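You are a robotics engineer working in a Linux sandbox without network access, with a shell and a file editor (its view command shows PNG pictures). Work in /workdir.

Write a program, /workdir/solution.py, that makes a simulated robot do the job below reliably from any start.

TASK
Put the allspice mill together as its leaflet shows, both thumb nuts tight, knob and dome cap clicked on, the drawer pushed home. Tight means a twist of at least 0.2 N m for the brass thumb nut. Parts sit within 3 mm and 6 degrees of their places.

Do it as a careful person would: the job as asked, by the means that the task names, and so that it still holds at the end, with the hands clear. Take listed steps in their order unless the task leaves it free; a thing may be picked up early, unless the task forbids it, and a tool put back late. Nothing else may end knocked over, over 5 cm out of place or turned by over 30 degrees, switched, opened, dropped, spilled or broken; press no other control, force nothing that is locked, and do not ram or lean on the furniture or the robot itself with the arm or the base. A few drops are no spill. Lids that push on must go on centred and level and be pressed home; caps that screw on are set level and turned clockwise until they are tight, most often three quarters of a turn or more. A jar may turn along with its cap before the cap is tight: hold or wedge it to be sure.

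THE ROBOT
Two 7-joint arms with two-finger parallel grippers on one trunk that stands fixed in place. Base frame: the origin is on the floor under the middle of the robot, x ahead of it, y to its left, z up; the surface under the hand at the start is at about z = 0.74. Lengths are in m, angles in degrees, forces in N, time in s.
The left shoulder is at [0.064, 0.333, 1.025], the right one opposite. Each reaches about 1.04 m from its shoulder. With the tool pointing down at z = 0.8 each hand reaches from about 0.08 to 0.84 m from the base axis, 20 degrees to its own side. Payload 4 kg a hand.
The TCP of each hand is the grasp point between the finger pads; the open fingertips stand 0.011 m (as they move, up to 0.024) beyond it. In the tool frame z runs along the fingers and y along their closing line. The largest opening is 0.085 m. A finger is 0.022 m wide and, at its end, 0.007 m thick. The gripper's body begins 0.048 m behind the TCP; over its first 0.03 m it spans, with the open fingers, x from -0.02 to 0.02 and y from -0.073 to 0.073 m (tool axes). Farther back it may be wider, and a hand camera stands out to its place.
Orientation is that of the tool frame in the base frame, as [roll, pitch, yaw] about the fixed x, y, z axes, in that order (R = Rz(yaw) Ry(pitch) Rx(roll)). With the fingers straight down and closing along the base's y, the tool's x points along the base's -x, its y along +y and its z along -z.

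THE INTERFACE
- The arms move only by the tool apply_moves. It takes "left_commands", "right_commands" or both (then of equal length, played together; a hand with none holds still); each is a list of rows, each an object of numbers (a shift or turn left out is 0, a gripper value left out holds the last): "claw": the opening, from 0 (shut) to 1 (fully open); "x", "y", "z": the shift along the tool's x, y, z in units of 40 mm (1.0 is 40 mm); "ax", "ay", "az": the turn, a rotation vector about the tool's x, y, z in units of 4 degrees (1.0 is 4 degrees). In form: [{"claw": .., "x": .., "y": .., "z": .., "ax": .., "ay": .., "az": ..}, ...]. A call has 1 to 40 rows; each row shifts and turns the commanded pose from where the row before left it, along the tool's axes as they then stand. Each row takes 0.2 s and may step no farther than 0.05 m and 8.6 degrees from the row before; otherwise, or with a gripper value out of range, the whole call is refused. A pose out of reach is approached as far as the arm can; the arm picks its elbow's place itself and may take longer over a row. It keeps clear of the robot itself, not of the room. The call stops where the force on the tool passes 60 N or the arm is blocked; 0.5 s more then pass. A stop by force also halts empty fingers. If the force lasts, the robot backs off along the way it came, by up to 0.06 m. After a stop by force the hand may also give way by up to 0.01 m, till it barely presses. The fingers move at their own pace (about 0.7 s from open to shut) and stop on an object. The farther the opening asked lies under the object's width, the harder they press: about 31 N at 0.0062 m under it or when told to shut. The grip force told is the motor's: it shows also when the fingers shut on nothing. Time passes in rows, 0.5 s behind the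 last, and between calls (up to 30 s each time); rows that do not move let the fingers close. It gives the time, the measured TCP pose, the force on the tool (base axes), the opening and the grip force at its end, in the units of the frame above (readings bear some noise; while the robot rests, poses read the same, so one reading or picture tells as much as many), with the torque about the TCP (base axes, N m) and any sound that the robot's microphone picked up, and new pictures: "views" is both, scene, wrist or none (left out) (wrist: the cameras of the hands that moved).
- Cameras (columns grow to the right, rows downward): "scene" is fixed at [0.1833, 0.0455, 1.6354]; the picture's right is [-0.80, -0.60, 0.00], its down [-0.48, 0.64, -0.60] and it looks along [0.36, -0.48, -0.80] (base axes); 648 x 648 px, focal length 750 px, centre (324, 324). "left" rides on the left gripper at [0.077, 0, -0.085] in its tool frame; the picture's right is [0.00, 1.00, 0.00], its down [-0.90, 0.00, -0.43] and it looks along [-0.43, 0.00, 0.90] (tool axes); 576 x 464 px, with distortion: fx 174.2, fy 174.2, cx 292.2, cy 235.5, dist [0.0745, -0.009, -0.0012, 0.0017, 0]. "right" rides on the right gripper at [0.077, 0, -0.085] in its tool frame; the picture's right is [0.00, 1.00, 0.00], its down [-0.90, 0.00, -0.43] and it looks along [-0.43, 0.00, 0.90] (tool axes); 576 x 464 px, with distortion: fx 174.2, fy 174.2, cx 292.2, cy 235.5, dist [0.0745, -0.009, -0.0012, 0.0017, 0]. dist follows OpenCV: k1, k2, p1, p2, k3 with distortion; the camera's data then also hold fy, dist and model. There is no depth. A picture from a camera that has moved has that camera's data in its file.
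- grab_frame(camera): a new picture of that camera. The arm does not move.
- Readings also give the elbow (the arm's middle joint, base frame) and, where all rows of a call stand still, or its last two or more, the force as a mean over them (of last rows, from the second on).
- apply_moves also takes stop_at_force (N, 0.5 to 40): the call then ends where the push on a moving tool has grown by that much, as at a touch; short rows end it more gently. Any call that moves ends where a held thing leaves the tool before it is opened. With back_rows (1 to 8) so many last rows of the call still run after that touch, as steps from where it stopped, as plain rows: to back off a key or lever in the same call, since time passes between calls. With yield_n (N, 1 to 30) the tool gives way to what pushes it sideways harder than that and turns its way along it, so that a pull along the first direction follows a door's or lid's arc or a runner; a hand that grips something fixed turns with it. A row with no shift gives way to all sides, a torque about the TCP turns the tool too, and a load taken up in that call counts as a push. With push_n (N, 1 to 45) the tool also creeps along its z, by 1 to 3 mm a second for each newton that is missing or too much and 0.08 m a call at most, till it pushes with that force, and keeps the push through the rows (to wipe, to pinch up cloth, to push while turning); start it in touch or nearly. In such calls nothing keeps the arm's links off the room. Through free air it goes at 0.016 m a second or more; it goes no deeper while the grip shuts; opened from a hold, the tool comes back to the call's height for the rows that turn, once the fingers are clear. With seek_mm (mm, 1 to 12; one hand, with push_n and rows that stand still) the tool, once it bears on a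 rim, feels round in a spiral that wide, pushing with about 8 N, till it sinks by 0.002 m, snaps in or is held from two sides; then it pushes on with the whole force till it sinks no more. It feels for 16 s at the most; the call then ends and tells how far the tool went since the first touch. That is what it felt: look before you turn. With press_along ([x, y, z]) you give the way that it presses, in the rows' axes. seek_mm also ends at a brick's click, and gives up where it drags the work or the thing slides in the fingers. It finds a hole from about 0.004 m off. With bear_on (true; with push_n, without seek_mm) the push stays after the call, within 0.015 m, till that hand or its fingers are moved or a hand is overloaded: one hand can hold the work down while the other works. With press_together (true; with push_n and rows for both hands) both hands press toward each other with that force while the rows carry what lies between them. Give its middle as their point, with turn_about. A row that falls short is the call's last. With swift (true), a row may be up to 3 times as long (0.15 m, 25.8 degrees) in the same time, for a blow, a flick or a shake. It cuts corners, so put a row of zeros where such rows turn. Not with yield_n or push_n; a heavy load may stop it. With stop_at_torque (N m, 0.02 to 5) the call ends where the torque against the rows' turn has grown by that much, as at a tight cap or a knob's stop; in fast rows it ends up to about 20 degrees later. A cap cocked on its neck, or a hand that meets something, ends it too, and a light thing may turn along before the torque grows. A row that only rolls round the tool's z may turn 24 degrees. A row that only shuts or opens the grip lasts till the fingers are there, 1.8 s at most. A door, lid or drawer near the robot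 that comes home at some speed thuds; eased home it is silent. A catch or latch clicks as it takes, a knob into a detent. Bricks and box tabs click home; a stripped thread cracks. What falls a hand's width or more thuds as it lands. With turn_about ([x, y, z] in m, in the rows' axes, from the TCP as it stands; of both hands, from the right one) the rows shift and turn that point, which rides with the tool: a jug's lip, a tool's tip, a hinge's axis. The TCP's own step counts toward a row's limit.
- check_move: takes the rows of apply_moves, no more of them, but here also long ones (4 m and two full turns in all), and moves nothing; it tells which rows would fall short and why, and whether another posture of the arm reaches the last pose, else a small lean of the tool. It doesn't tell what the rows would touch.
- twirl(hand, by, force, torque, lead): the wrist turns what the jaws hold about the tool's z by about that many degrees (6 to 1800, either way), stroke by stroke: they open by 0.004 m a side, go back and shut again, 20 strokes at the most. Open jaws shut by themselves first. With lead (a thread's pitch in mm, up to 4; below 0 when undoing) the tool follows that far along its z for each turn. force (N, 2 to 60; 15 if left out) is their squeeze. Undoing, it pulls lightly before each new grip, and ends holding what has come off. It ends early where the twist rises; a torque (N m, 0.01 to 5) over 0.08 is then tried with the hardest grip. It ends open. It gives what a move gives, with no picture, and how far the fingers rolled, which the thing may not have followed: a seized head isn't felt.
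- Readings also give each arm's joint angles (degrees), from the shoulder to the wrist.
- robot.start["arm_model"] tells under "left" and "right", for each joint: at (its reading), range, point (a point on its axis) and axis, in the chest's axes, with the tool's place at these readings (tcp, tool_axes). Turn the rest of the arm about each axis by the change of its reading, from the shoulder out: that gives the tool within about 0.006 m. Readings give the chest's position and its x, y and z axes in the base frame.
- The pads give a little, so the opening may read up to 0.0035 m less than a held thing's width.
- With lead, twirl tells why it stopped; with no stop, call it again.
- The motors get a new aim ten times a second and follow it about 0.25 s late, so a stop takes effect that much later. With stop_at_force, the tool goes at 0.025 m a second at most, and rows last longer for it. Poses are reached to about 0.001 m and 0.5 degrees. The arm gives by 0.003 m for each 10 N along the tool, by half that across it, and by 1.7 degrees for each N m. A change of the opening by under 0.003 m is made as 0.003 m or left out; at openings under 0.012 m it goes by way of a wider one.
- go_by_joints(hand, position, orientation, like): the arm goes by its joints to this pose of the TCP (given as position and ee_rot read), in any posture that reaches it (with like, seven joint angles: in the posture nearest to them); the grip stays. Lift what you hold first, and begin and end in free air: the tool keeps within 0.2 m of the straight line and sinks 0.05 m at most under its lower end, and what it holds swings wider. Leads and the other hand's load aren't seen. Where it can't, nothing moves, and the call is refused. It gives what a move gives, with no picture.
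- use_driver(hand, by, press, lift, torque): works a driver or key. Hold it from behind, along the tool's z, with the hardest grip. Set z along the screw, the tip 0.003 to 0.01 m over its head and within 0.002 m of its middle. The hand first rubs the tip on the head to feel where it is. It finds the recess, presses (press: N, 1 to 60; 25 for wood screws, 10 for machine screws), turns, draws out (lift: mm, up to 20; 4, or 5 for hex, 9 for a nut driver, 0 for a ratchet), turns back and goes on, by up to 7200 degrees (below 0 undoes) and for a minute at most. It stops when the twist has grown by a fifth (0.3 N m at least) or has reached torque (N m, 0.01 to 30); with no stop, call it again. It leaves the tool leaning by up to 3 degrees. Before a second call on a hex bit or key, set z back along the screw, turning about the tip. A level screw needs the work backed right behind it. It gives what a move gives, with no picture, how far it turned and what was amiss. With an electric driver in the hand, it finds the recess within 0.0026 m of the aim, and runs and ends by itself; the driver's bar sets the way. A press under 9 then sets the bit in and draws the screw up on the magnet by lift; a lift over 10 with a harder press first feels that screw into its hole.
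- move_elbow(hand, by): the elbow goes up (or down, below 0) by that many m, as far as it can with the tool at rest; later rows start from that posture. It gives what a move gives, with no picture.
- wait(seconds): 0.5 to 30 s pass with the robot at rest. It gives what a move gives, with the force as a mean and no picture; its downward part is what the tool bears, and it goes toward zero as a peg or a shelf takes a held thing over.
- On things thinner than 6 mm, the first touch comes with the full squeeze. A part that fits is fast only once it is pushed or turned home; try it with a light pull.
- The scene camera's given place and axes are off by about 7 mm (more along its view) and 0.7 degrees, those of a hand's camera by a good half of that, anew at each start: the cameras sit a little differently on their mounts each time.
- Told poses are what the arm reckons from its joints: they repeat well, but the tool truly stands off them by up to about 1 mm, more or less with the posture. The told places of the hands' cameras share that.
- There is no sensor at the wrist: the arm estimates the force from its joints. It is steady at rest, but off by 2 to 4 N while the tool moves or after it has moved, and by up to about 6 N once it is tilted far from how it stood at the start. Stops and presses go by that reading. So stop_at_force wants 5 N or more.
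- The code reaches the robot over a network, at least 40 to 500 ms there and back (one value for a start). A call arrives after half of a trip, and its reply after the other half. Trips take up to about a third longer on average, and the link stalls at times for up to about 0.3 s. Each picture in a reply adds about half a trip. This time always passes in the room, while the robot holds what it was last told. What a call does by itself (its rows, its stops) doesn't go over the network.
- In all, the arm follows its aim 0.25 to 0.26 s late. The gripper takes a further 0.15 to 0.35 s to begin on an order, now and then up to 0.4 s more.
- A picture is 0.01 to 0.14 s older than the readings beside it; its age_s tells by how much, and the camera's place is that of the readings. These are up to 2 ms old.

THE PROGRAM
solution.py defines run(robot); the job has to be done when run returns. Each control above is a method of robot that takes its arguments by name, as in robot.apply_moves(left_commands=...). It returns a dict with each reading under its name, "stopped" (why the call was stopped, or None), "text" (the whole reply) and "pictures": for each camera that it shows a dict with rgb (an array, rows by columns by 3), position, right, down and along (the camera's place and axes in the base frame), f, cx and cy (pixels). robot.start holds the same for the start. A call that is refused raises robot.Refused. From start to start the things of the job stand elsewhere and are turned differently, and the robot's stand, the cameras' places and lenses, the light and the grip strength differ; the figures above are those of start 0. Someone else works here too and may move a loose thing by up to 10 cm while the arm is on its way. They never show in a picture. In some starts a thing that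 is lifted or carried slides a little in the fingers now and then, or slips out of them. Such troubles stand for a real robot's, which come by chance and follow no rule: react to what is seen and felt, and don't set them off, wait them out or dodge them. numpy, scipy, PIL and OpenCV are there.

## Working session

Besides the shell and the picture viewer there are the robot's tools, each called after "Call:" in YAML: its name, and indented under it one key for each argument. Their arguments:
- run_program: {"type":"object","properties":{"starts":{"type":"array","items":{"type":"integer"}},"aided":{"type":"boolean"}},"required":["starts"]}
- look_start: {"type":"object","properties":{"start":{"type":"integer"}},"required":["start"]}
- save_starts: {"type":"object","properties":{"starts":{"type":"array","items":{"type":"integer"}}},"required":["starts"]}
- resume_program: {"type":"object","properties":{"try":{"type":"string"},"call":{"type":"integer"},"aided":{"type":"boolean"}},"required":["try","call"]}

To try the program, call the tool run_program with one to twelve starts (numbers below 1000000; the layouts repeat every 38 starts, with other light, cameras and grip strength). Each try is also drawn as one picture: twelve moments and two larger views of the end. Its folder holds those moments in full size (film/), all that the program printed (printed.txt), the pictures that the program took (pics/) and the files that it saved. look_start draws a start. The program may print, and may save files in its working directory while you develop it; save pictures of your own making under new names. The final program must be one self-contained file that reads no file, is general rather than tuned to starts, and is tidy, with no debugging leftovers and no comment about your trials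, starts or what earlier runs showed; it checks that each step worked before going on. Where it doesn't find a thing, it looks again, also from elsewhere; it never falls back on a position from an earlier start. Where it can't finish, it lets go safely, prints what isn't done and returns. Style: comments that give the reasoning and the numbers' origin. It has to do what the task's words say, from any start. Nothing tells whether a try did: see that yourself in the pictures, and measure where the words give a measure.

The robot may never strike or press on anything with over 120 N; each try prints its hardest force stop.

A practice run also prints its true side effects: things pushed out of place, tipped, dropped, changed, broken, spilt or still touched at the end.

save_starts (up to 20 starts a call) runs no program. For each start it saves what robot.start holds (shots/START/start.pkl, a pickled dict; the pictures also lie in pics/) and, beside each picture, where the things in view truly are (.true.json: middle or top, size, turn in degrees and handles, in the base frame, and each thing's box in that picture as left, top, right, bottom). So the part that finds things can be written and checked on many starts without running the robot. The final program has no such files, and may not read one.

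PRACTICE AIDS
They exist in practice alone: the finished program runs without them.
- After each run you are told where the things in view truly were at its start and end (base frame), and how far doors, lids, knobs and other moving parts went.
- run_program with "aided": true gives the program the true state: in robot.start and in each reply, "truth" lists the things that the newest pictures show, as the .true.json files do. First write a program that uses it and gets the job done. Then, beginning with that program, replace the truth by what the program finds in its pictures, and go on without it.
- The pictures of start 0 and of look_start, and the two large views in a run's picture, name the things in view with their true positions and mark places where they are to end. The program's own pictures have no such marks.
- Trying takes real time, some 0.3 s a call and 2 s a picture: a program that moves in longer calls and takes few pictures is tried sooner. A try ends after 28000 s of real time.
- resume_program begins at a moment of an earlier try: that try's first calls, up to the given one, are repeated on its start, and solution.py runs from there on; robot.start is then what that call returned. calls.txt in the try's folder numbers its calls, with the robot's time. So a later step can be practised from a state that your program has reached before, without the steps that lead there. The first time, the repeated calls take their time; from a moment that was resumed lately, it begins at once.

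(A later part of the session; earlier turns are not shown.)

```bash
cd /workdir && cat src/g_recognise.py src/h_grips.py src/b_parts.py
```

```text
# ---------------------------------------------------------------------------
# Telling the parts apart
# ---------------------------------------------------------------------------

TABLE = 740.0  # its stated height; the box's pictures give it more closely

# foot: above the table, where the part is laid out; levels: heights of its clearest edges; period: the turn after
# which it looks the same (0 if round); least: the merit under which a match is taken for something else (lower for
# parts with thin or faint edges); tints: as `tint` gives them, for brass also with the light mirrored in it.
Look = collections.namedtuple('Look', 'foot levels period least tints')
LOOKS = dict(
    box=Look(0, (67.5,), 180, 0.42, [(-0.70, 0.14, 0.05)]),
    burr=Look(0, (20,), 0, 0.38, [(-0.57, -0.01, 0.03)]),
    spindle=Look(5, (11,), 0, 0.24, [(-0.31, -0.01, 0.07)]),
    hopper=Look(0, (46,), 0, 0.42, [(-0.96, 0.38, -0.30)]),
    bridge=Look(23, (7.7,), 180, 0.55, [(-0.64, -0.17, 0.28)]),
    nut=Look(0, (13.7,), 0, 0.53, [(-0.17, 0.10, -0.58), (0.1, 0.0, -0.3), (0.3, -0.15, 0.05)]),
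    bush=Look(0, (20,), 0, 0.43, [(-0.26, 0.12, -0.53), (0.0, 0.0, -0.3)]),
    ring=Look(0, (13.7,), 0, 0.45, [(-0.81, 0.66, 0.10)]),
    crank=Look(0, (4.5, 13.7), 360, 0.34, [(-0.05, -0.09, 0.18)]),
    cap=Look(0, (13.7,), 0, 0.52, [(-1.07, -0.05, 0.13)]),
    knob=Look(0, (20,), 0, 0.55, [(-0.75, 0.16, 0.01)]),
    drawer=Look(0, (39,), 180, 0.40, [(-0.75, 0.15, -0.14)]),
)
TINT_SPREAD = np.array([0.2, 0.06, 0.12])
BORED = 'nut', 'bush', 'ring', 'crank'  # they show a dark hole from above


def hole_mark(views, name, T):
    """How much darker the middle of a part's top is than the rest; a hole gives 0.5 or more."""
    shape = SHAPES[name]
    r, z = (7, 13.7) if name == 'crank' else (0.72 * shape.radius, shape.height + 0.1)
    return contrast(views, shape, T, [(r, 0, z), (-r, 0, z), (0, r, z), (0, -r, z)], [(0, 0, z)])


def off_tint(name, outlines, T):
    """A cost, 0.4 at most, for how far a thing's colour lies from the part's."""
    return min(0.03 * np.mean(((tint(outlines, T) - LOOKS[name].tints) / TINT_SPREAD) ** 2, axis=1).min(), 0.4)


def recognise(views, name, T, reach=3.0, hidden_by=()):
    """Fit a part near T. Gives how surely it is that part, from its edges, colour and marks, and its pose."""
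    shape, look = SHAPES[name], LOOKS[name]
    outlines = best_outlines(views, shape, T, hidden_by)
    T, merit = fit_upright(outlines, T, reach, 4 if look.period else 0)
    if not merit:
        return 0.0, T
    merit -= off_tint(name, outlines, T)
    seen_in = [o.view for o in outlines]
    if name in (*BORED, 'cap', 'knob') and (hole := hole_mark(seen_in, name, T)) is not None:
        merit -= np.clip(0.45 - hole if name in BORED else hole - 0.3, 0, 0.3)
    if name == 'drawer':  # its brass knob is yellower than what lies to either side of it
        knob = contrast(seen_in, shape, T, [(x, -45, 31.5) for x in (-3, 0, 3)], [(x, -45, 31) for x in around(20)], 1)
        merit -= np.clip(0.3 - (knob or 0), 0, 0.3)
    return merit, T


def opening_mark(views, T):
    """How much darker the middle of the box's -y wall is than its sides: over 0.1 at the opening, about 0 at the back."""
    walls, middle = ([(x, -57.8, z) for x in xs for z in (18, 26)] for xs in ((-48, -38, 38, 48), (-12, 0, 12)))
    mark = contrast(views, SHAPES['box'], T, walls, middle)
    return 0.08 if mark is None else mark


def lug_turn(views, T):
    """The burr's pose, turned to its two small lugs: they are less yellow than the table on either side of them."""
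    a, marks = np.radians(np.arange(360)), np.zeros(360)
    tops = np.array([np.c_[r * np.cos(a), r * np.sin(a), 6.2 + 0 * a] for r in (21.5, 22.8)])
    for outline in best_outlines(views, SHAPES['burr'], T, count=6):
        view = outline.view
        uv = view.project(apply(T, tops))
        yellow = (np.log(sample(view.rgb.astype(np.float32), uv) + 25) @ CHANNELS[1]).mean(axis=0)
        yellow = ndimage.uniform_filter1d(yellow, 9, mode='wrap')
        unseen = Shape(cylinder(20.7, 0, 20.5)).hides(tops[0], apply(inv(T), view.camera[:3, 3]))
        unseen = ndimage.maximum_filter1d(unseen | (sample(view.free, uv, cv2.INTER_NEAREST)[0] == 0), 29, mode='wrap')
        left, right = (np.roll(yellow, side) - yellow for side in around(14))  # a lug is 16 degrees wide
        marks += (np.minimum(left, right) + np.abs(left - right) / 4) * ~unseen / outline.scale ** 2
    return T @ flat(yaw=wrap(np.argmax(ndimage.gaussian_filter1d(marks[:180] + marks[180:], 2, mode='wrap')), 180))


def sightings(plan, name, table):
    """Places in the plan where the part may be, with their merits, the likeliest first."""
    look, found = LOOKS[name], []
    count = 3 if name in ('box', 'hopper', 'bridge', 'drawer') else 10  # little else looks like the large parts
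    for _, T in plan.candidates(SHAPES[name], table + look.foot, look.levels, look.period, count):
        found.append(recognise(plan.views, name, T))
        if name == 'drawer':  # its rim looks the same from either end
            found.append(recognise(plan.views, name, T @ flat(0, 20.5, 0, 180), 6))
    return sorted((f for f in found if f[0] >= look.least), key=lambda f: -f[0])


# Turns from upright into the poses in which a part can come to rest. The second is a quarter turn from upright.
RESTS = {name: [(0, 0, 0), (0, -90, 0), (0, 180, 0)] for name in ROUND} | dict(
    burr=[(0, 0, 0), (90, 0, 0), (0, 180, 0)],  # with its lugs to the sides
    spindle=[(0, 0, 0), (0, -95, 0)],  # on its cone's rim and its tip
    hopper=[(0, 0, 0), (0, -90, 0)],  # these three are alike from above and below
    ring=[(0, 0, 0), (0, -90, 0)],
    bridge=[(0, 0, 0)],
    box=[(0, 0, 0)],
    crank=[(0, 0, 0), (0, -90, 0), (0, 184, 0), (90, 0, 0), (-90, 0, 0)],
    drawer=[(0, 0, 90), (-90, 0, 0), (0, 180, 0), (0, 90, 0), (0, -90, 0)])
LONG = dict(spindle=60, bridge=30, crank=30, drawer=30)  # they may lie with one end on something, as steeply as this


def rough_poses(views, name, place, floor, rest, reach):
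    """A part's poses in one rest near a place, one for each coarse turn and lean, with their rough scores and headings."""
    shape, leans = SHAPES[name], name in LONG
    shifts = np.insert(grid(*[(reach, 2 + 2 * leans)] * 2), 2, 0, axis=1)
    turns = name not in ROUND or abs(pose(turn=rest)[2, 2]) < 0.5
    steepest = LONG.get(name, 0) * turns

    def laid(lean, yaw):
        T = flat(*place, 0, yaw) @ pose(turn=(0, lean, 0)) @ pose(turn=rest) @ pose(-shape.middle)
        return moved(T, (floor - apply(T, shape.points)[:, 2].min()) * UP)

    for lean, yaw in itertools.product(range(-steepest, steepest + 1, 10), range(0, 360 if turns else 1, 30)):
        outlines = [o for o in best_outlines(views, shape, laid(lean, yaw), count=3) if len(o.points) >= 8]
        if outlines:
            yaws = yaw + grid((12 * turns, 6 if leans else 10))[:, 0]
            scores = np.array([match(outlines, laid(lean, finer), shifts) for finer in yaws])
            i, j = np.unravel_index(scores.argmax(), scores.shape)
            yield scores[i, j], moved(laid(lean, yaws[i]), shifts[j]), yaws[i], turns, floor


def locate(views, name, place, floors, reach, known=()):
    """Fit a part near a place, in any pose in which it can rest on one of the floors. Gives its merit and pose.

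    All poses are tried roughly first, a long part's in pictures of half the size; the best are then fitted closely."""
    shape, leans, tries, others = SHAPES[name], name in LONG, [], []
    shrunk = [view.shrunk(1 + leans) for view in views]
    for floor, rest in itertools.product(floors, RESTS[name]):
        around_it = Block(*[around(10)] * 3).corners() + (*place, floor + 14)
        open_views = [view for view in shrunk if hidden(around_it, view.camera[:3, 3], known).mean() < 0.6]
        found = sorted(rough_poses(open_views, name, place, floor, rest, reach), key=lambda f: -f[0])
        tries, others = tries + found[:1], others + found[1:]
    best = 0.0, 0.0, flat(*place, floors[0])
    for _, T, yaw, turns, floor in tries + sorted(others, key=lambda f: -f[0])[:8]:
        outlines = best_outlines(views, shape, T, known, 3)
        spread = (3, 3, 0.5 + 3 * leans, 3 * leans * turns, (2 + 4 * leans) * turns, 10 * turns)
        search = (2, 2, 2 * leans, 0, 4 * leans * turns, 4 * turns)
        T, merit = fit(outlines, T, spread, search, flat(*apply(T, shape.middle), yaw))
        if merit:
            off = off_tint(name, outlines, T) if floor < floors[0] + 30 else 0.1  # tints hold against the pale wood only
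            sunk = max(floors[0] - 1.5 - apply(T, shape.points)[:, 2].min(), 0)  # into the table, which cannot be
            merit = merit * (1 - off) - sunk / 20
            # A match counts for more the more edges it explains: an upturned nut also has all that an upright one has.
            weight = np.sqrt(np.mean([len(o.points) * o.spacing for o in outlines]))
            best = max(best, ((merit - 0.1) * weight, merit, T), key=lambda b: b[0])
    return best[1:]


def without_known(view, known):
    """The view without the edges of the known parts."""
    keep = view.free.copy()
    for shape, T in known:
        for u, v in Outline(view, shape, T, [k for k in known if k[1] is not T]).draw(T)[0]:
            cv2.circle(keep, (round(u), round(v)), 2, 0, -1)
    return view.but(field=view.field * keep[..., None])


def without_old(view, earlier, table, taken):
    """The view without the edges that an earlier picture from its place shows.

    `taken` are the points of things that stood in the earlier picture, and have been moved since."""
    old = earlier.field.copy()
    for points in taken:
        hull = cv2.convexHull(earlier.project(points).astype(np.int32))
        cv2.polylines(cv2.fillConvexPoly(old, hull, 0), [hull], True, 0, 4)
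    ground = np.insert(grid((200, 50), (200, 50)) + view.camera[:2, 3], 2, table, axis=1)
    warp = cv2.findHomography(earlier.project(ground), view.project(ground))[0]
    old = cv2.warpPerspective(old, warp, view.free.shape[::-1])
    # An old edge explains one that lies within a pixel of it and runs the same way.
    way = view.field / (norm(view.field) + 1e-3)[..., None]
    explained = np.max([np.sum(way * np.roll(old, shift, (0, 1)), axis=2) for shift in grid((1, 1), (1, 1))], axis=0)
    return view.but(field=view.field * np.clip(1 - 1.5 * explained, 0, 1)[..., None])


def new_things(views, region, z, radius, count):
    """The places in a region at which most of the views' edges fall together on the plane z, within this radius."""
    plan = Plan([view.but(rgb=norm(view.field) ** 2) for view in views], region)
    edges, total = 0, 0.01
    for strength, weight in plan.layers(z):
        edges, total = edges + strength * weight, total + weight
    edges = cv2.GaussianBlur(edges / total, None, 0.7 * radius / CELL)
    j, i = np.nonzero((edges == ndimage.maximum_filter(edges, int(radius) + 1)) & (edges > 0.1 * edges.max()))
    return [plan.origin + CELL * np.array([i[k], j[k]]) for k in np.argsort(-edges[j, i])[:count]]


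def stereo_points(a, b, table, known):
    """Points above the table, from two views that were taken side by side at the same height.

    Laid on the table's plane, the two pictures differ only by a shift along the line between the cameras,
    and the shift grows with a point's height."""
    eye, other = a.camera[:3, 3], b.camera[:3, 3]
    frame = flat(eye[0], eye[1], table, np.degrees(np.arctan2(*(other - eye)[1::-1])))
    xs, ys = np.meshgrid(np.arange(-560, 480, CELL), np.arange(-480, 480, CELL))
    ground = apply(frame, np.dstack([xs, ys, 0 * xs]))
    pictures, free = [], []
    for view in (a, b):
        uv = view.project(ground)
        pictures.append(np.uint8(np.log(sample(view.rgb, uv) + 25.0) * 100 - 320))
        mask = view.free.copy()
        for points in known:  # with 4 pixels around them
            hull = cv2.convexHull(view.project(points).astype(np.int32))
            cv2.polylines(cv2.fillConvexPoly(mask, hull, 0), [hull], True, 0, 9)
        free.append(sample(mask, uv, cv2.INTER_NEAREST) * (apply(inv(view.camera), ground)[..., 2] > 100))
    # 92 cells of shift are a height of about 220 mm.
    matcher = cv2.StereoSGBM_create(-4, 96, 5, P1=300, P2=2400, disp12MaxDiff=1, preFilterCap=31,
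                                    uniquenessRatio=15, speckleWindowSize=60, speckleRange=2)
    shift = matcher.compute(*pictures) / 16
    sharp = np.abs(cv2.Scharr(pictures[0], cv2.CV_32F, 1, 0, scale=1 / 32)).max(axis=2) > 4  # more than wood grain
    j, i = np.nonzero((shift > 1) & sharp & (free[0] > 0))
    both = free[1][j, (i - shift[j, i]).astype(int)] > 0
    ground, shift = ground[j[both], i[both]], shift[j[both], i[both]] * CELL
    return ground + (shift / (shift + norm(other - eye)))[:, None] * (eye - ground)


def relief(views, table, known=()):
    """The tops of all that stands on the table, one point for each 5 mm square; `known` are things to leave out."""
    clouds = [stereo_points(a, b, table, known) for a, b in zip(views, views[1:]) if 60 < apart(a.camera, b.camera) < 130]
    low, high = np.array([*BENCH, (table + 8, table + 240)]).T + [(50, -50, 0), (50, 150, 0)]
    votes = np.zeros(np.int32((high - low) / 5) + 1, np.uint8)
    for points in clouds:
        votes[tuple(np.int32((points[((points > low) & (points < high)).all(axis=1)] - low) / 5).T)] += 1
    # A mismatch is a small patch, or is seen in one pair only: keep the larger ones in which several pairs agree.
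    patches, count = ndimage.label(votes, np.ones((3, 3, 3)))
    size, agreed = (np.bincount(patches[votes > n], minlength=count + 1) for n in (0, 1))
    real = (size >= 40) & (agreed >= 3)
    tops = (real[patches] * (np.arange(votes.shape[2]) + 1)).max(axis=2)
    i, j = np.nonzero(tops)
    return low + 5 * np.c_[i + 0.5, j + 0.5, tops[i, j] - 0.5]


# ---------------------------------------------------------------------------
# Choosing how to hold a part
# ---------------------------------------------------------------------------

# width: between the pads; tip: the fingertips' height above the part's foot; floor: the least height of their
# corners, to clear what the part is set into; closing: the tool's yaw on the part (None: any); at: where on it.
Grip = collections.namedtuple('Grip', 'width tip floor closing at tilts',
                              defaults=(1.5, None, (0, 0), (0, -10, 10, -20, 20, -30, 30, -40)))
GRIPS = dict(
    box=Grip(48, 66.5, tilts=(0,)),  # by its collar, which is so low that the fingertips must rest on the top
    burr=Grip(40, 9, 8.5, 0),  # between the lugs, above the collar
    spindle=Grip(8, 70),
    hopper=Grip(56.5, 40),  # so high that the palm stays clear of the spindle's top
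    bridge=Grip(24, 1.5, 1.5, 0),
    nut=Grip(26, 3),
    bush=Grip(19, 9.5, 9.5),
    ring=Grip(34, 2),
    crank=Grip(20, 2, 1.5, 0),  # by its hub
    cap=Grip(17.5, 4),
    knob=Grip(25, 9),
    drawer=Grip(51.6, 20, 1.5, 90, (0, -4)),  # by its sides, near its centre of weight
)
OTHER_GRIPS = dict(crank=[Grip(20, 6.5, 6.5, 90)], burr=[Grip(40, 9, 8.5)])  # with a finger above the arm or a lug
GAP = 6.5  # between each open finger and the part
HOVER = 55  # above a grip: the open fingers then clear the tallest loose part, and the camera sees it from near
WRIST = (Block((40, 100), around(20), (-115, -76)),  # the camera, the housing above it, a plug and the wrist itself
         Block((30, 80), around(46), (-175, -125)), Block((-53, 0), around(20), (-135, -85)),
         Lathe(*[(45, z) for z in range(-340, -69, 30)]))


class Part:
    def __init__(self, name, T):
        self.name, self.shape, self.grip = name, SHAPES[name], GRIPS[name]
        self.T = self.home = T  # where it is, and where it can be put back
        self.lost = False
        self.width = self.grip.width  # the opening at which it was last gripped
        self.misses = []  # tool poses in which it couldn't be gripped
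        self.turned, self.clicked = 0.0, False  # how far the fingers have screwed it on; whether it has snapped on
        self.rims = np.vstack([s.edges(np.array([1e4, 0, 1e4]), 4.0)[:, :3] for s in self.shape.solids] + [self.shape.points])

    @property
    def points(self):
        return apply(self.T, self.rims)

    @property
    def rest(self):
        """Which of its resting poses it is in; 0 is upright."""
        if self.name == 'spindle':  # it only stands in a hole
            return int(lean_of(self.T) > 4)
        if self.name in ROUND:
            return round(lean_of(self.T) / 90)
        return int(np.argmax([pose(turn=turn)[2, :3] @ self.T[2, :3] for turn in RESTS[self.name]]))

    def miss_cost(self, tool):
        return 3 * sum(apart(tool, miss) < 15 and norm(turn_of(inv(miss) @ tool)) < 25 for miss in self.misses)


def grip_pose(grip, yaw, tilt):
    """The tool's pose in the frame of a part that it holds."""
    # A tilted finger touches the part near its lower corner, which must stay above the floor.
    touch = (5 * np.sign(tilt), 0, fingertip(grip.width))
    height = max(grip.tip, grip.floor + 6 * abs(np.sin(np.radians(tilt))))
    return tool_pose((*grip.at, height), yaw, tilt) @ pose(np.negative(touch))


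@functools.cache
def hand_points(width):
    return np.vstack([s.corners() for s in (*gripper_blocks(width), *WRIST)]
                     + [s.edges(None, 25)[:, :3] for s in (gripper_blocks(width)[0], *WRIST[:3])])


def crowding(T, width, points, lifts=(0, 20, 45, 80)):
    """A cost for how near the hand comes to these points when it is lowered to T; under 1 is comfortable."""
    points = points[norm(points[:, :2] - T[:2, 3] + 150 * T[:2, 2]) < 130 + 200 * norm(T[:2, 2])]
    if not len(points):
        return 0.0
    local = apply(inv(T), np.vstack([points - lift * UP for lift in lifts]))
    gaps = np.array([solid.distance(local).min() for solid in (*gripper_blocks(width), *WRIST)])
    return float(np.sum(np.clip(1 - gaps / 12, 0, None) ** 2 / 4 + np.clip(-gaps, 0, None)))


# Where a fallen part is pinched: on the middle of its widest band; the spindle on its shaft, the crank on its hub.
PINCHES = dict(burr=(0, 0, 12), spindle=(0, 0, 68), hopper=(0, 0, 23), nut=(0, 0, 9), bush=(0, 0, 13.5), ring=(0, 0, 7),
               cap=(0, 0, 7), knob=(0, 0, 17), crank=(0, 0, 6.8), drawer=(0, 10, 19.5))
STEEPEST = -55, 35  # tilts at which the plug behind the gripper and the camera still clear the table


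def fallen_grips(part, turning):
    """Ways to grip a fallen part: the opening, the tool's yaw, and the tilt that turns the part a quarter toward upright.

    The pads close level and square to the side that is to come up. A round part that is only to be carried
    can also be taken by its ends, as it has to be when it has rolled against something."""
    upright, quarter = (pose(turn=turn)[2, :3] for turn in RESTS[part.name][:2])
    side = upright if part.rest == 1 else quarter
    width = dict(crank=13.6, drawer=39)[part.name] if part.rest > 2 else GRIPS[part.name].width
    for spin in range(0, 360, 30) if part.name in ROUND and part.rest == 2 else [0]:
        x, y, z = (part.T @ flat(yaw=spin))[:3, :3] @ side
        heading, lean = np.degrees(np.arctan2(y, x)), np.degrees(np.arccos(z)) * turning
        yield from ((width, heading, lean), (width, heading + 180, -lean))
        if not turning and part.rest == 1 and part.name in ROUND and part.name != 'spindle':
            yield from ((part.shape.height, heading + turn, 0) for turn in around(90))


def pinch_pose(part, width, yaw, tilt, then):
    """The tool's pose on a fallen part: as deep as the fingertips' corners allow, at this tilt and at the one to come."""
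    middle = tool_pose(apply(part.T, PINCHES[part.name]), yaw, tilt)
    offsets = grid((8, 2), (4, 1)) + (0, 5)  # of the fingertip from the pinch: along the tool's x and z
    corners = []
    for angle in (tilt, then):
        lowest = apply(tool_pose((0, 0, 0), yaw, angle) @ inv(middle), part.points)[:, 2].min()
        sin, cos = np.sin(np.radians(angle)), np.cos(np.radians(angle))
        corners.append(-lowest - offsets @ (sin, cos) - 9.5 * abs(sin))  # half a finger's width, less its rounding
    cost = 5 * np.maximum(0.5 - corners[0], 0) + np.maximum(-corners[1], 0) / 2 + np.abs(offsets[:, 0]) / 10 - offsets[:, 1] / 4
    x, z = offsets[cost.argmin()]
    return middle @ pose((x, 0, z - fingertip(width)))


# ---------------------------------------------------------------------------
# The mill's parts, as measured in the hand camera's pictures. z = 0 is a part's foot.
# ---------------------------------------------------------------------------

def around(half):
    return -half, half


POST = 52  # the two posts stand this far from the middle, along the box's x; the drawer side is its -y
PIN = 72  # from the crank's square hole to the pin for the knob, along the crank's x

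SHAPES = dict(
    box=Shape(Block(around(69.5), around(69.5), (0, 10)),
              Block(around(59.5), around(57.7), (10, 53.7)),
              Block(around(65.9), around(62.9), (53.7, 67.5)),
              cylinder(24.2, 67.5, 74.4),
              *[cylinder(5.7, 67.5, 113.9, x) for x in around(POST)],
              *[cylinder(2.8, 113.9, 132.2, x) for x in around(POST)],
              holes=[cylinder(21, 67.5, 76), Block(around(30), around(3.2), (67.5, 76)),
                     *[cylinder(2.8, 56, 67.5, 0, y) for y in (-10.2, 0, 10.2)],
                     Block(around(26.9), (-57.7, 30), (10, 53))]),
    burr=Shape(cylinder(19.7, 0, 20), Block(around(24), around(3), (0, 6.2)), holes=[Lathe((14, 0), (16.6, 20))]),
    spindle=Shape(cylinder(2.5, 0, 11), Lathe((12.4, 11), (5.6, 33)), cylinder(3.9, 33, 92),
                  Block(around(2.9), around(2.9), (92, 106)), cylinder(2.55, 106, 118)),
    hopper=Shape(cylinder(28.1, 0, 46.1), holes=[cylinder(26, 0, 46.1)]),
    bridge=Shape(Block(around(65.9), around(12), (0, 7.7)),
                 holes=[cylinder(6.5, 0, 7.7), *[cylinder(3.5, 0, 7.7, x) for x in around(POST)]]),
    nut=Shape(cylinder(6.4, 0, 4), cylinder(12.9, 4, 13.8), holes=[cylinder(3.2, 0, 13.8)]),
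    bush=Shape(cylinder(5.8, 0, 7.6), cylinder(9.3, 7.6, 19.4), holes=[cylinder(4.35, 0, 19.4)]),
    ring=Shape(cylinder(16.9, 0.5, 13.6), holes=[cylinder(4.4, 0, 13.6)]),
    crank=Shape(Block(around(9.75), around(9.75), (0, 13.6)), Block((9.75, 73.5), around(7.5), (0, 4.5)),
                cylinder(7.5, 0, 4.5, 73.5), cylinder(2.45, 4.5, 19, PIN),
                holes=[Block(around(3.25), around(3.25), (0, 13.6))]),
    cap=Shape(Lathe((8.6, 0), (8.7, 12), (6.7, 16.7), (0.5, 17.8))),
    knob=Shape(Lathe((8.4, 0), (11.3, 5.7), (12, 11.7), (12.4, 17.7), (11.9, 22.7), (10.4, 26.2), (0.5, 27.8))),
    drawer=Shape(Block(around(25.8), (-27, 54), (0, 39)), Block(around(28.7), (-33.5, -27), (0, 39.5)),
                 Lathe((4.7, 0), (8.1, 7), (9, 11), (8.9, 15), (5.1, 18), (0.5, 18.8), at=pose((0, -33.5, 22), (90, 0, 0))),
                 holes=[Block(around(23), (-27, 51.2), (3.6, 39))]),
)
ROUND = 'burr', 'spindle', 'hopper', 'nut', 'bush', 'ring', 'cap', 'knob'
# The stand's board, in the frame of the bridge as it is laid out above it. The spindle stands on the bridge's +y side.
STAND = Block(around(78), (-23, 77), (-23, -7))
```

```bash
cd /workdir && cat src/f_hand.py src/z_run.py tmp/dbg.py
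```

```text
# ---------------------------------------------------------------------------
# The arm
# ---------------------------------------------------------------------------

FINGERS_DOWN = pose(turn=(0, 180, 0))


def tool_pose(place, yaw, tilt=0.0):
    """Fingers down. At yaw 0 the camera is on the robot's side; a tilt above 0 lowers the camera."""
    return pose(place) @ flat(yaw=yaw) @ pose(turn=(0, -tilt, 0)) @ FINGERS_DOWN


def tool_angles(T):
    """Yaw and tilt of a tool pose."""
    return np.degrees(np.arctan2(-T[0, 1], T[1, 1])), np.degrees(np.arctan2(-T[2, 0], -T[2, 2]))


def between(A, B, step=45.0, turn_step=8.0):
    """Poses along the straight way from A to B; the default steps are just under a row's limits."""
    shift, turn = B[:3, 3] - A[:3, 3], turn_of(inv(A) @ B)
    n = max(int(np.ceil(max(norm(shift) / step, norm(turn) / turn_step))), 1)
    return [moved(A, shift * k / n) @ pose(turn=turn * k / n) for k in range(1, n + 1)]


def read_pose(reply, side):
    T = pose(np.asarray(reply[side + '_position']) * 1000)
    T[:3, :3] = Rotation.from_euler('xyz', reply[side + '_ee_rot'], degrees=True).as_matrix()
    return T


def rows_through(start, poses):
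    steps = [inv(A) @ B for A, B in zip([start, *poses], poses)]
    return [dict(zip(('x', 'y', 'z', 'ax', 'ay', 'az'), np.r_[s[:3, 3] / 40, turn_of(s) / 4].round(5).tolist())) for s in steps]


class Trouble(Exception):
    """A step didn't work, but may when it is tried again."""


class Astray(Trouble):
    """Things aren't where they were thought to be, so the bench has to be surveyed anew."""


class Hand:
    """The right hand."""

    def __init__(self, robot):
        self.robot = robot
        self.mount, self.biases, self.heard = TOLD_MOUNT, [], ''
        joints = robot.start['arm_model']['right']
        shoulder, elbow, wrist = np.array(joints['point'])[1::2] * 1000
        self.shoulder = np.array(robot.start['chest position']) * 1000 + shoulder @ np.array(robot.start['chest axes'])
        self.length = norm(np.array(joints['tcp']) * 1000 - wrist)
        self.upper_arm, self.forearm = norm(elbow - shoulder), norm(wrist - elbow)
        self.reach = self.upper_arm + self.forearm - 15  # a little short of a straight elbow
        self.note(robot.start)
        self.aim = self.T

    def note(self, reply):
        self.reply = reply
        self.T = read_pose(reply, 'right')
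        yaw, self.tilt = tool_angles(self.T)
        self.joints = reply['right_joint angles']
        wound = self.middle_yaw(self.T) + self.joints[6]
        self.yaw = wound + wrap(yaw - wound)  # counted along with the last joint, so beyond a full turn
        self.width, self.force = reply['right_width'] * 1000, np.array(reply['right_ft_force'])
        text = reply.get('text', '')
        self.stopped = reply.get('stopped') or ('out of reach' if 'out of reach' in text else None)
        self.heard += ''.join(row for row in text.splitlines() if row.startswith('heard'))

    def send(self, rows, width=None, look=False, **options):
        """Run the rows; tells whether the arm got to the end of them."""
        if width is not None:
            rows[0]['claw'] = float(np.clip(width / OPEN, 0, 1))
        for i in range(0, len(rows), 40):
            if look and i + 40 >= len(rows):
                options['views'] = 'wrist'
            try:
                self.note(self.robot.apply_moves(right_commands=rows[i:i + 40], **options))
            except self.robot.Refused as refusal:
                raise Trouble(f'a move was refused ({refusal})') from refusal
            if self.stopped or 'push_n' in options:
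                self.aim = self.T
            if self.stopped:
                return False
        return True

    def follow(self, poses, width=None, **options):
        """Go through the poses, counted from the measured pose so that errors don't add up.

        Friction leaves the arm up to 1 mm behind its aim. Making up for all of that would overshoot, so half is left."""
        start = moved(self.T, np.clip((self.aim - self.T)[:3, 3], -1, 1) / 2)
        self.aim = poses[-1]
        return self.send(rows_through(start, poses), width, **options)

    def go(self, T, step=45.0, **options):
        return self.follow(between(self.T, T, step), **options)

    def stay(self, rows, **options):
        """Rows that stand still, for the pushing and feeling that the arm does by itself."""
        return self.send([dict(z=0.0) for _ in range(rows)], **options)

    def grip(self, width):
        return self.stay(1, width=width)

    def roll(self, yaw, **options):
        """Turn the upright tool about its own axis to this yaw; such rows may turn by 24 degrees."""
        count = int(abs(yaw - self.yaw) / 23) + 1
        return self.send([dict(az=float(self.yaw - yaw) / count / 4) for _ in range(count)], **options)

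    @property
    def flipped(self):
        """Whether the shoulder or the wrist has passed its straight position, after which other joints soon end."""
        return self.joints[1] < -10 or self.joints[5] < 0 and abs(self.joints[4]) > 90 and abs(self.tilt) < 30

    def unwind(self, height):
        """Go by the joints to the usual posture, with the elbow up. The hand swings wide, so it first rises."""
        for _ in range(3):
            if self.through([moved(self.T, (height - self.T[2, 3]) * UP)]):
                break
            self.roll(self.yaw - np.clip(self.joints[6], -45, 45))
        place = (np.array([480, self.shoulder[1], height]) / 1000).tolist()
        try:
            self.note(self.robot.go_by_joints(hand='right', position=place, orientation=[180, 0, 0], like=[0, 17, 0, 85, 0, 78, 0]))
        except self.robot.Refused as refusal:
            raise Trouble(f"the arm's posture can't be changed ({refusal})") from refusal
        self.aim = self.T

    def view(self):
        """The picture from where the hand stands."""
        pictures = self.reply.get('pictures') or {}
        picture = pictures['right'] if 'right' in pictures else self.robot.grab_frame(camera='right')['pictures']['right']
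        view = View(picture, self.width, self.mount)
        # The camera's told place is the steadier reading, but lies a constant way off the arm's own.
        self.biases.append(self.T[:3, 3] - view.tool[:3, 3])
        view.tool = moved(view.tool, np.median(self.biases, axis=0))
        return view

    def middle_yaw(self, T):
        """The yaw at which the last joint is in the middle of its range, with the hand at T."""
        return 180 + np.degrees(np.arctan2(*(T[:3, 3] - self.shoulder)[1::-1]))

    def yaw_at(self, T):
        """The yaw of T, counted so that it lies within the last joint's range."""
        return self.middle_yaw(T) + wrap(tool_angles(T)[0] - self.middle_yaw(T))

    def strain(self, T, rise=0.0):
        """A cost for how near the joints come to their ends at T and on the way up from it; under 1 is comfortable."""
        spare = min(self.spare(T), self.spare(moved(T, rise * UP)))
        twist = abs(self.yaw_at(T) - self.middle_yaw(T))  # the joint ends at 175
        bend = self.wrist_bend(T)  # this one at 117
        return (max(1 - spare / 25, 0) ** 2 + max(-spare, 0) * 5
                + max((twist - 120) / 38, 0) ** 4 + max((bend - 95) / 15, 0) ** 4)

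    def wrist(self, T):
        """The wrist's place from the shoulder, with the tool at T."""
        return T[:3, 3] - self.length * T[:3, 2] - self.shoulder

    def wrist_bend(self, T):
        """The angle between the forearm and the tool, with the elbow up."""
        x, y, z = self.wrist(T)
        far = norm((x, y, z))
        dip = np.arccos(np.clip((far ** 2 + self.forearm ** 2 - self.upper_arm ** 2) / (2 * far * self.forearm), -1, 1))
        slope, bearing = np.arcsin(z / far) - dip, np.arctan2(y, x)
        forearm = np.array([np.cos(slope) * np.cos(bearing), np.cos(slope) * np.sin(bearing), np.sin(slope)])
        return np.degrees(np.arccos(np.clip(forearm @ T[:3, 2], -1, 1)))

    def spare(self, T):
        """How much farther the arm could stretch at this pose, or fold, whichever is less."""
        far = norm(self.wrist(T))
        return min(self.reach - far, far - 270)  # the elbow's stop keeps the wrist about 245 mm from the shoulder

    def within_reach(self, T):
        """T, drawn level toward the shoulder or away from it as far as the arm needs."""
        wrist = self.wrist(T)
        level = norm(wrist[:2])
        wanted = np.clip(level, *np.sqrt(np.maximum(np.array([270, self.reach]) ** 2 - wrist[2] ** 2, 0)))
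        return moved(T, (*wrist[:2] * (wanted / level - 1), 0))

    def way_to(self, goal, pace):
        """Poses from here to the goal, which turn the way that keeps the last joint in its range."""
        start = np.r_[self.T[:3, 3], self.yaw, self.tilt]
        change = np.r_[goal[:3, 3], self.yaw_at(goal), tool_angles(goal)[1]] - start
        count = int(max(norm(change[:2]) / pace, norm(change[3:]) / 7.5)) + 1
        return [tool_pose(x[:3], *x[3:]) for x in np.linspace(start, start + change, count + 1)]

    def through(self, corners, pace=45.0, **options):
        """Go straight from corner to corner. A corner that is given twice makes a pause, so that it isn't cut."""
        corners = [self.T, *map(self.within_reach, corners)]
        return self.follow([T for A, B in zip(corners, corners[1:]) for T in between(A, B, pace + 3, 8.4)], **options)


def run(robot):
    job = Job(robot)
    try:
        job.prepare()
        job.assemble()
        print('The mill is put together.')
    except Exception as trouble:  # whatever it is, what is held has to be set down
        left = ', '.join(step.name for step in STEPS[len(job.placed):]) or 'none'
        print(f'The mill is not finished: {trouble}. Parts that are not set in: {left}.')
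    try:
        job.withdraw()
    except Trouble as trouble:
        print(f"The hand couldn't be taken away: {trouble}.")


# ---- debugging aids, not part of the final program
import pickle, traceback, time as _time
np.set_printoptions(precision=2, suppress=True, linewidth=200)
_N={'walnut mill box':'box','ring burr':'burr','burr spindle':'spindle','copper hopper':'hopper','iron bridge':'bridge','brass bush':'bush','red grind ring':'ring','steel crank':'crank','catch drawer':'drawer','brass thumb nut':'nut','black dome cap':'cap','walnut crank knob':'knob'}
_LOG=open('log.txt','w'); _SHOTS=[]; _J=[None]; _TRUTH={}; _LIMIT=[1300]
class TimeUp(Exception): pass
def P(*a):
    h=_J[0].hand
    print(f"{h.reply['clock']:.0f}", *a, file=_LOG, flush=True)
def V6(T): return np.r_[T[:3,3],turn_of(T)]
class Spy:
    def __init__(s,r): s.r=r; s.start=r.start; s.Refused=r.Refused; s.n=0
    def __getattr__(s,k):
        f=getattr(s.r,k)
        def g(**kw):
            rep=f(**kw); s.n+=1
            nuts=[t for t in rep.get('truth') or [] if t['name']=='brass thumb nut']
            _TRUTH.update({t['name']:t for t in rep.get('truth') or [] if t['name']!='brass thumb nut'})
            if len(nuts)==2: _TRUTH['nut0'],_TRUTH['nut1']=nuts
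            if len(nuts)==1: _TRUTH[min(('nut0','nut1'),key=lambda q:norm(np.subtract(_TRUTH[q]['centre'],nuts[0]['centre'])) if q in _TRUTH else 0.02)]=nuts[0]
            if (rep.get('clock') or 0)>_LIMIT[0]: raise TimeUp()
            o={a:b for a,b in kw.items() if 'commands' not in a and a!='press_along'}
            rows=kw.get('right_commands') or []
            t=rep.get('text','')
            extra=' | '.join(l for l in t.split('\n') if not l.startswith(('left_','right_','clock','chest','truth')) and l.strip() and 'pics/' not in l and 'joints allow' not in l)[:400].replace('the force on the tool changed by as much as was asked; the commanded pose now lies on the rows\' line, as far along as the tool got','FORCE').replace(' (right hand)','')
            print(f"    #{s.n} {rep.get('clock')} {k} n={len(rows)} {'claw=%.0f'%(rows[0]['claw']*85) if rows and 'claw' in rows[0] else ''} {o} ->", np.array(rep.get('right_position',[0]))*1000, rep.get('right_ee_rot'), 'F',rep.get('right_mean force',rep.get('right_ft_force')),'T',rep.get('right_wrist_torque'),'w',rep.get('right_width'),rep.get('right_grasp_force'),'J',np.round(rep.get('right_joint angles',[0])).astype(int),extra, file=_LOG, flush=True)
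            if k=='twirl': print(rep['clock'],'twirl',rep.get('fingers rolled'),rep.get('strokes'),rep.get('stopped'),rep['right_position'][2],file=_LOG)
            if 'heard' in t: print(rep['clock'],[l for l in t.split('\n') if 'heard' in l],file=_LOG)
            return rep
        return g
def shot(tag,view,items):
    uvs=[]
    for shape,T,hid,held in items:
        o=Outline(view,shape,T,hid,held)
        if len(o.points): uvs.append(o.draw(T)[0])
    if not uvs: return
    size=300; a=uvs[0]; lo=a.min(0)-14; hi=a.max(0)+14; c=(lo+hi)/2; S=size/(hi-lo).max()
    M=np.array([[S,0,size/2-c[0]*S],[0,S,size/2-c[1]*S]])
    im=cv2.warpAffine(view.rgb[...,::-1].copy(),M,(size,size),flags=cv2.INTER_CUBIC); im=(255*(im/255.)**0.7).astype(np.uint8)
    for uv,col in zip(uvs,((0,255,0),(255,0,255),(255,255,0))):
        for p in uv@M[:,:2].T+M[:,2]:
            if abs(p).max()<5000: cv2.circle(im,(int(round(p[0]*4)),int(round(p[1]*4))),3,col,-1,cv2.LINE_AA,2)
    cv2.putText(im,tag,(3,14),0,0.45,(255,255,255),1,cv2.LINE_AA)
    cv2.imwrite(f'z{len(_SHOTS):03d}_{tag.split()[0]}_{tag.split()[1]}.jpg',im,[1,92]); _SHOTS.append(tag)
def pack(view): return {k:(cv2.imencode('.png',v)[1] if k=='rgb' else v) for k,v in view.__dict__.items() if k not in('field','free')}
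def unpack(d):
    v=View.__new__(View); v.__dict__.update(d); v.rgb=cv2.imdecode(v.rgb,1); return v
def keep(tag,j,view,**more):
    d=dict(tag=tag,clock=j.hand.reply['clock'],view=[pack(v) for v in view] if isinstance(view,list) else pack(view),parts=[(p.name,p.T,p in j.placed,p is j.held) for p in j.parts],hold=j.hold,truth=list(_TRUTH.values()),table=j.table,stand=j.stand,**more)
    pickle.dump(d,open('views.pkl','ab'))
def wrapm(cls,name):
    def deco(f):
        orig=getattr(cls,name); setattr(cls,name,lambda s,*a,**k:f(orig,s,*a,**k))
    return deco
def true_of(j,part):
    c=[t for t in _TRUTH.values() if _N.get(t['name'])==part.name]
    if not c: return ''
    t=min(c,key=lambda t:norm(np.array(t['centre'][:2])*1000-part.T[:2,3]))
    return f"truth {np.array(t['centre'])*1000} foot {t['foot_top_z'][0]*1000:.0f} yaw {t['yaw']} tilt {t['tilt']}"
def in_box(j,part):
    return [(apply(inv(j.box.T),np.array(t['centre'])*1000).round().tolist(),t['tilt']) for t in _TRUTH.values() if _N.get(t['name'])==part.name]
def true_hold(j):
    part=j.held; c=[t for t in j.hand.reply.get('truth') or [] if _N.get(t['name'])==part.name]
    if not c: return ''
    T=j.hand.T@j.first_hold; mid=apply(T,(35.5*(part.name=='crank'),0,dict(spindle=58.8,crank=9.4,drawer=20).get(part.name,part.shape.height/2)))
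    t=min(c,key=lambda t:norm(np.array(t['centre'])*1000-mid)); d=(np.array(t['centre'])*1000-mid)@j.hand.T[:3,:3]
    return f"TRUE {d.round(1)} tilt {t['tilt']} (thought {lean_of(T):.0f})"+(' SLID' if norm(d)>2.2 or abs(t['tilt']-lean_of(T))>2 else '')
@wrapm(Bench,'survey')
def _(o,j):
    o(j); P('mount',V6(inv(TOLD_MOUNT)@j.hand.mount),'table %.1f'%j.table,'bias',np.median(j.hand.biases,axis=0),'cpu %.0f'%_time.process_time())
    P(len(j.parts),' '.join(f'{p.name} {p.T[0,3]:.0f},{p.T[1,3]:.0f},{yaw_of(p.T):.0f};' for p in j.parts))
    if j.surveys==1: dump(j,'bench.pkl'); pickle.dump([pack(v) for v in j.first_views],open('first.pkl','wb'))
def dump(j,fn): pickle.dump(dict(parts=[(p.name,p.T) for p in j.parts],clutter=j.clutter,table=j.table,mount=j.hand.mount,start={k:v for k,v in j.hand.robot.start.items() if k!='pictures'}),open(fn,'wb'))
def state(j):
    d={k:v for k,v in j.__dict__.items() if k not in('hand','first_views')}; ps=lambda p:p and {k:v for k,v in vars(p).items() if k not in('shape','grip','rims')}
    d.update(laid_out=[ps(p) for p in j.laid_out],box=ps(j.box),placed=[ps(p) for p in j.placed],loose=[ps(p) for p in j.loose],held=None,n=j.hand.robot.n,mount=j.hand.mount,biases=j.hand.biases[-9:])
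    pickle.dump(d,open(f'state{j.hand.robot.n}.pkl','wb')); P('STATE at call',j.hand.robot.n,'placed',len(j.placed))
@wrapm(Job,'do_step')
def _(o,j,*a):
    state(j); return o(j,*a)
@wrapm(Bench,'spot')
def _(o,j,part,view):
    keep('spot',j,view,name=part.name); T=part.T; r=o(j,part,view)
    m=recognise([view],part.name,part.T,1)[0]
    P('spot',part.name,r,'merit %.2f'%m,'moved',(part.T-T)[:2,3],'%.1f'%yaw_of(inv(T)@part.T),'tool yaw %.0f tilt %.0f'%(j.hand.yaw,j.hand.tilt),'' if r else true_of(j,part))
    shot(f'spot {part.name} {m:.2f}',view,[(part.shape,part.T,(),False)]); return r
@wrapm(Handling,'fit_hold')
def _(o,j,views):
    view=views[-1]; keep('hold',j,view,name=j.held.name,first=j.first_hold); k,s,g=o(j,views); pads=flat(z=fingertip(j.hand.width)-5)
    f=lambda H:V6(inv(pads)@H@inv(j.first_hold)@pads)[[0,2,4]].round(1)
    P('hold',j.held.name,len(views),'kept',f(k),'slid',f(s),'gain %.2f'%g,'w %.1f'%j.hand.width,'yaw %.0f tilt %.0f'%(j.hand.yaw,j.hand.tilt),true_hold(j))
    hid=[(Shape(*gripper_blocks(j.held.width)),view.tool)]
    shot(f'hold {j.held.name} {g:.2f}',view,[(j.held.shape,view.tool@H,hid,True) for H in ((k,s) if g>0.03 else (k,))]); return k,s,g
@wrapm(Job,'measure_box')
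def _(o,j,view):
    B=j.box.T; m=o(j,view); P('box q %.2f'%m,(j.box.T-B)[:2,3],'%.2f'%yaw_of(inv(B)@j.box.T)); return m
@wrapm(Job,'measure_part')
def _(o,j,part,views):
    keep('check',j,list(views),name=part.name); m=o(j,part,views); P('part',part.name,len(views),'q %.2f'%m,V6(inv(j.box.T)@part.T).round(1),true_of(j,part),'box yaw %.1f'%yaw_of(j.box.T))
    view=views[-1]; hid=[(p.shape,p.T) for p in (j.box,*j.placed) if p is not part]+([(j.held.shape,view.tool@j.hold)] if j.held else [])
    shot(f'part {part.name} {m:.2f}',view,[(part.shape,part.T,hid,False)]); return m
@wrapm(Handling,'sink')
def _(o,j,seat,*a,**k):
    n=j.hand.robot.n; r=o(j,seat,*a,**k); P('sink',j.held.name,r,'calls',j.hand.robot.n-n,'off (box frame)',((j.hand.T@j.hold-seat)[:3,3]@j.box.T[:3,:3]).round(1),'F',j.hand.force); return r
def lie(part,T): return f"mid {apply(T,part.shape.middle).round(1)} lean {lean_of(T):.0f} axis {np.degrees(np.arctan2(T[1,2],T[0,2])):.0f} yaw {yaw_of(T):.0f}"
_VIEWS=[]
@wrapm(Bench,'look_round')
def _(o,j,*a):
    _VIEWS[:]=o(j,*a); return list(_VIEWS)
@wrapm(Bench,'sweep')
def _(o,j,*a):
    v=o(j,*a)
    if j.surveys: keep('sweep',j,list(v),lost=[p.name for p in j.loose if p.lost])
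    return v
_locate=locate
def locate(views,name,place,floors,reach,known=()):
    t=_time.process_time(); m,T=_locate(views,name,place,floors,reach,known); _LAST[:]=m,T
    P('  locate',name,len(views),np.round(place),np.round(floors),'merit %.2f'%m,lie(Part(name,T),T),'cpu %.1f'%(_time.process_time()-t)); return m,T
_LAST=[]
@wrapm(Bench,'examine')
def _(o,j,part,T):
    r=o(j,part,T); keep('examine',j,list(_VIEWS),name=part.name,guess=T,found=list(_LAST),own=[p is part for p in j.parts]); P('examine',part.name,r,'rest',part.rest,true_of(j,Part(part.name,_LAST[1])))
    for v in _VIEWS[::2]: shot(f'exam {part.name} {_LAST[0]:.2f}',v,[(part.shape,_LAST[1],(),False)])
    return r
@wrapm(Bench,'search')
def _(o,j,part,goal):
    try: o(j,part,goal)
    finally: P('searched',part.name,not part.lost,true_of(j,part),'in box frame',in_box(j,part))
@wrapm(Handling,'plan_turn')
def _(o,j,part,*a,**k):
    t=_time.process_time(); r=o(j,part,*a,**k)
    P('plan',part.name,k,'cost %.1f'%r[0],*([] if r[1] is None else ['pick',r[2][:3,3].round(),np.round(tool_angles(r[2])),'put',r[3][:3,3].round(),np.round(tool_angles(r[3]))]),'cpu %.1f'%(_time.process_time()-t)); return r
@wrapm(Job,'square_spindle')
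def _(o,j,*a):
    P('square before',true_of(j,j.fitted('spindle')),'box yaw %.1f'%yaw_of(j.box.T))
    try: o(j,*a)
    finally: j.hand.robot.grab_frame(camera='right'); P('square after',true_of(j,j.fitted('spindle')))
@wrapm(Job,'screw_down')
def _(o,j,*a):
    j.hand.robot.grab_frame(camera='right'); P('nut before',true_of(j,j.placed[-1]))
    try: o(j,*a)
    finally: P('nut after',true_of(j,j.placed[-1]),'turned %.0f'%j.placed[-1].turned)
@wrapm(Job,'box_way')
def _(o,j,hd):
    t=_time.process_time(); w,c=o(j,hd); P('box way',hd,w and ((w[-1]-j.box.T)[:2,3],yaw_of(inv(j.box.T)@w[-1])),[p.name for p in c],'cpu %.1f'%(_time.process_time()-t)); return w,c
_ti=Trouble.__init__
def _t(s,m): P('TROUBLE',m); _ti(s,m)
Trouble.__init__=_t
def resumed(robot,folder,n):
    """A Job in the state that an earlier try had at call n."""
    b=pickle.load(open(f'/workdir/runs/{folder}/bench.pkl','rb')); spy=Spy(robot); spy.start={**b['start'],**robot.start}; spy.n=n
    j=_J[0]=Job(spy); d=pickle.load(open(f'/workdir/runs/{folder}/state{n}.pkl','rb'))
    def mk(t): p=Part(t['name'],t['T']); vars(p).update(t); return p
    j.hand.mount,j.hand.biases=d.pop('mount'),d.pop('biases'); d.pop('mill_rims'); d.pop('n'); j.__dict__.update(d)
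    j.box=mk(j.box); j.laid_out=[mk(t) for t in j.laid_out]; j.placed=[mk(t) for t in j.placed]; j.loose=[mk(t) for t in j.loose]; pickle.dump(b,open('bench.pkl','wb'))
    first=pickle.load(open(f'/workdir/runs/{folder}/first.pkl','rb')); pickle.dump(first,open('first.pkl','wb')); j.first_views=[unpack(v) for v in first]
    return j
def guarded(f):
    try: f()
    except Exception: traceback.print_exc(file=_LOG); print(traceback.format_exc()[-200:])
def full(j):
    j.prepare(); j.assemble(); P('DONE'); print('DONE',j.hand.reply['clock']); j.withdraw()
def drop(j,part,step,rng):
    """Carry the part toward its seat and open the fingers somewhere on the way."""
    send=Hand.send
    def dropping(h,rows,width=None,**k):
        Hand.send=send; T=h.T; ok=[]
        for i,r in enumerate(rows):
            T=T@pose([r[a]*40 for a in 'xyz'],[r['a'+a]*4 for a in 'xyz'])
            if i and apart(T,j.box.T)>135: ok.append(i)
        i=int(rng.choice(ok)) if ok else 1
        rows=rows[:i+3]; rows[max(i-2,0)]['claw']=min((part.width+14)/85,1); send(h,rows); P('DROP',part.name,'from',(h.T@j.hold)[:3,3]); h.grip(0); return False
    Hand.send=dropping
    try: j.aim(step)
    except Trouble: pass
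def drops(j,names,rng):
    j.prepare()
    for name in names:
        number=[s.name for s in STEPS].index(name); step=STEPS[number]; t0=j.hand.reply['clock']
        try:
            if name=='spindle' and not j.placed: j.attempt(j.do_step,0)
            part=next(p for p in j.loose if p.name==name); points=j.obstacles(part)
            def get(): j.take(part,j.seats(step),lambda tool:j.seat_cost(step,tool,points))
            def tries(f):
                for k in range(4):
                    try:
                        if j.held: j.put_back()
                        return f()
                    except Trouble as e:
                        if k==3 or isinstance(e,Astray): raise
            tries(get); drop(j,part,step,rng)
            if name=='spindle': tries(lambda:j.place(step))
            else: tries(get); j.put_back()
            P('RECOVERED',name,'%.0f s'%(j.hand.reply['clock']-t0)); print('ok',name,end='; ')
        except Trouble as e: P('FAILED',name,e); print('FAILED',name,end='; '); j.held=None; j.hand.grip(OPEN)
        except TimeUp: raise
        except Exception: traceback.print_exc(file=_LOG); print('BUG',name,end='; '); j.held=None; j.hand.grip(OPEN)
def start_of(robot):
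    import os,re,glob
    m=re.search(r'start(\d+)',os.getcwd())
    if m: return int(m[1])
    for f in glob.glob('/workdir/shots/*/key.txt'):
        if open(f).read()==str(robot.start['right_position']): return int(f.split('/')[-2])
DROPS={7:'spindle nut crank cap drawer',2:'spindle nut crank cap drawer',3:'burr bush ring knob nut',4:'spindle hopper bridge knob bush',5:'crank drawer nut burr cap',6:'ring bridge hopper crank spindle'}
def truth_of(j,part):
    c=[t for t in _TRUTH.values() if _N.get(t['name'])==part.name]
    return min(c,key=lambda t:norm(np.array(t['centre'][:2])*1000-apply(part.T,part.shape.middle)[:2]))
def recentre(j,part,T):
    part.T=T; t=truth_of(j,part); part.T=moved(T,np.array(t['centre'])*1000-apply(T,part.shape.middle)); return t
def flips(j,rng):
    """Data: turn upright parts onto their sides and heads."""
    j.prepare(); parts=[p for p in j.loose if p.name!='bridge']; rng.shuffle(parts)
    for part in parts:
        try:
            mid=part.shape.middle; F=pose(mid)@pose(turn=(0,180,0))@pose(-mid)
            if part.name in ('spindle','crank','drawer','hopper','ring'):
                place=j.open_places(part)[0]; j.take(part,[flat(*place,j.table)],j.hand.strain)
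                tool=tool_pose((*place,j.table+rng.uniform(90,150)+40*(part.name=='spindle')),j.hand.middle_yaw(pose((*place,0)))+rng.uniform(-90,90),rng.choice([-55,-45,35]))
                j.travel(tool,look=False); part.T=j.hand.T@j.hold; j.held=None; j.hand.grip(OPEN); j.hand.stay(12)
                part.lost=True; j.look_from(tool_pose((*place,j.table+250),j.hand.yaw)); t=recentre(j,part,flat(*place,j.table))
                part.lost=not j.examine(part,moved(part.T,(*rng.uniform(-8,8,2),0)))
                continue
            recentre(j,part,part.T)
            for stroke in range(2):
                part.T=part.T@F; cost,*plan=j.plan_turn(part,*j.open_floor(part))
                if cost>8: part.T=part.T@F; break
                goal=j.grip_fallen(part,*plan); j.travel(moved(goal,25*UP),look=False); j.lower(moved(goal,-3*UP))
                T=part.T=j.hand.T@j.hold@F; j.let_go(part.width); t=recentre(j,part,T); T=part.T
                j.examine(part,moved(T,(*rng.uniform(-8,8,2),0))); P('EXPECT',part.name,lie(part,T),'GOT',lie(part,part.T),'true tilt',t['tilt'])
                if abs(t['tilt']-lean_of(T))>30: break
                if norm(part.T[:3,2]-T[:3,2])>0.5: recentre(j,part,T)
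                if part.name in ('cap','knob'): break
        except Trouble as e:
            P('FAILED',part.name,e); j.held=None; j.hand.grip(OPEN)
    j.withdraw()
def slips(j,rng,plan):
    """The full job; the parts in the plan leave the fingers 0.8 to 4.5 s after they are lifted."""
    grasp,send,armed=Handling.grasp,Hand.send,[]
    def grasping(s,part,G,width):
        grasp(s,part,G,width); armed.clear()
        if part.name in plan and s.placed_count==len(s.placed): plan.remove(part.name); armed[:]=[rng.uniform(0.8,4.5)+rng.choice([0,0,1.5])]
    def sending(h,rows,width=None,**k):
        if not(armed and j.held): return send(h,rows,width,**k)
        if armed[0]>0.2*len(rows)+0.4:
            t=h.reply['clock']; r=send(h,rows,width,**k); armed[0]-=h.reply['clock']-t; return r
        i=min(max(int(armed[0]/0.2),0),len(rows)-1); armed.clear(); part=j.held
        rows=rows[:i+3]; rows[max(i-2,0)]['claw']=min((part.width+14)/85,1); send(h,rows)
        P('DROP',part.name,'row',i,'from (box frame)',(inv(j.box.T)@h.T@j.hold)[:3,3].round()); h.stay(5); h.grip(0); return False
    place=Job.place
    def placing(s,step): s.placed_count=len(s.placed); return place(s,step)
    j.placed_count=-1; Handling.grasp,Hand.send,Job.place=grasping,sending,placing
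    P('PLAN',plan); full(j)
def run(robot):
    j=_J[0]=Job(Spy(robot)); s=globals()['s0']=start_of(robot); P('start',s)
    rng=np.random.default_rng(int(abs(robot.start['right_position'][0])*1e4+abs(robot.start['right_position'][1])*1e7)+SEED)
    plan=[str(n) for n in rng.permutation([s.name for s in STEPS])[:COUNT]]
    guarded(lambda:slips(j,rng,plan) if MODE=='slips' else full(j))
    P('end cpu %.0f'%_time.process_time()); _LOG.close()
MODE='slips'; SEED=0; COUNT=5; _LIMIT[0]=2100
```

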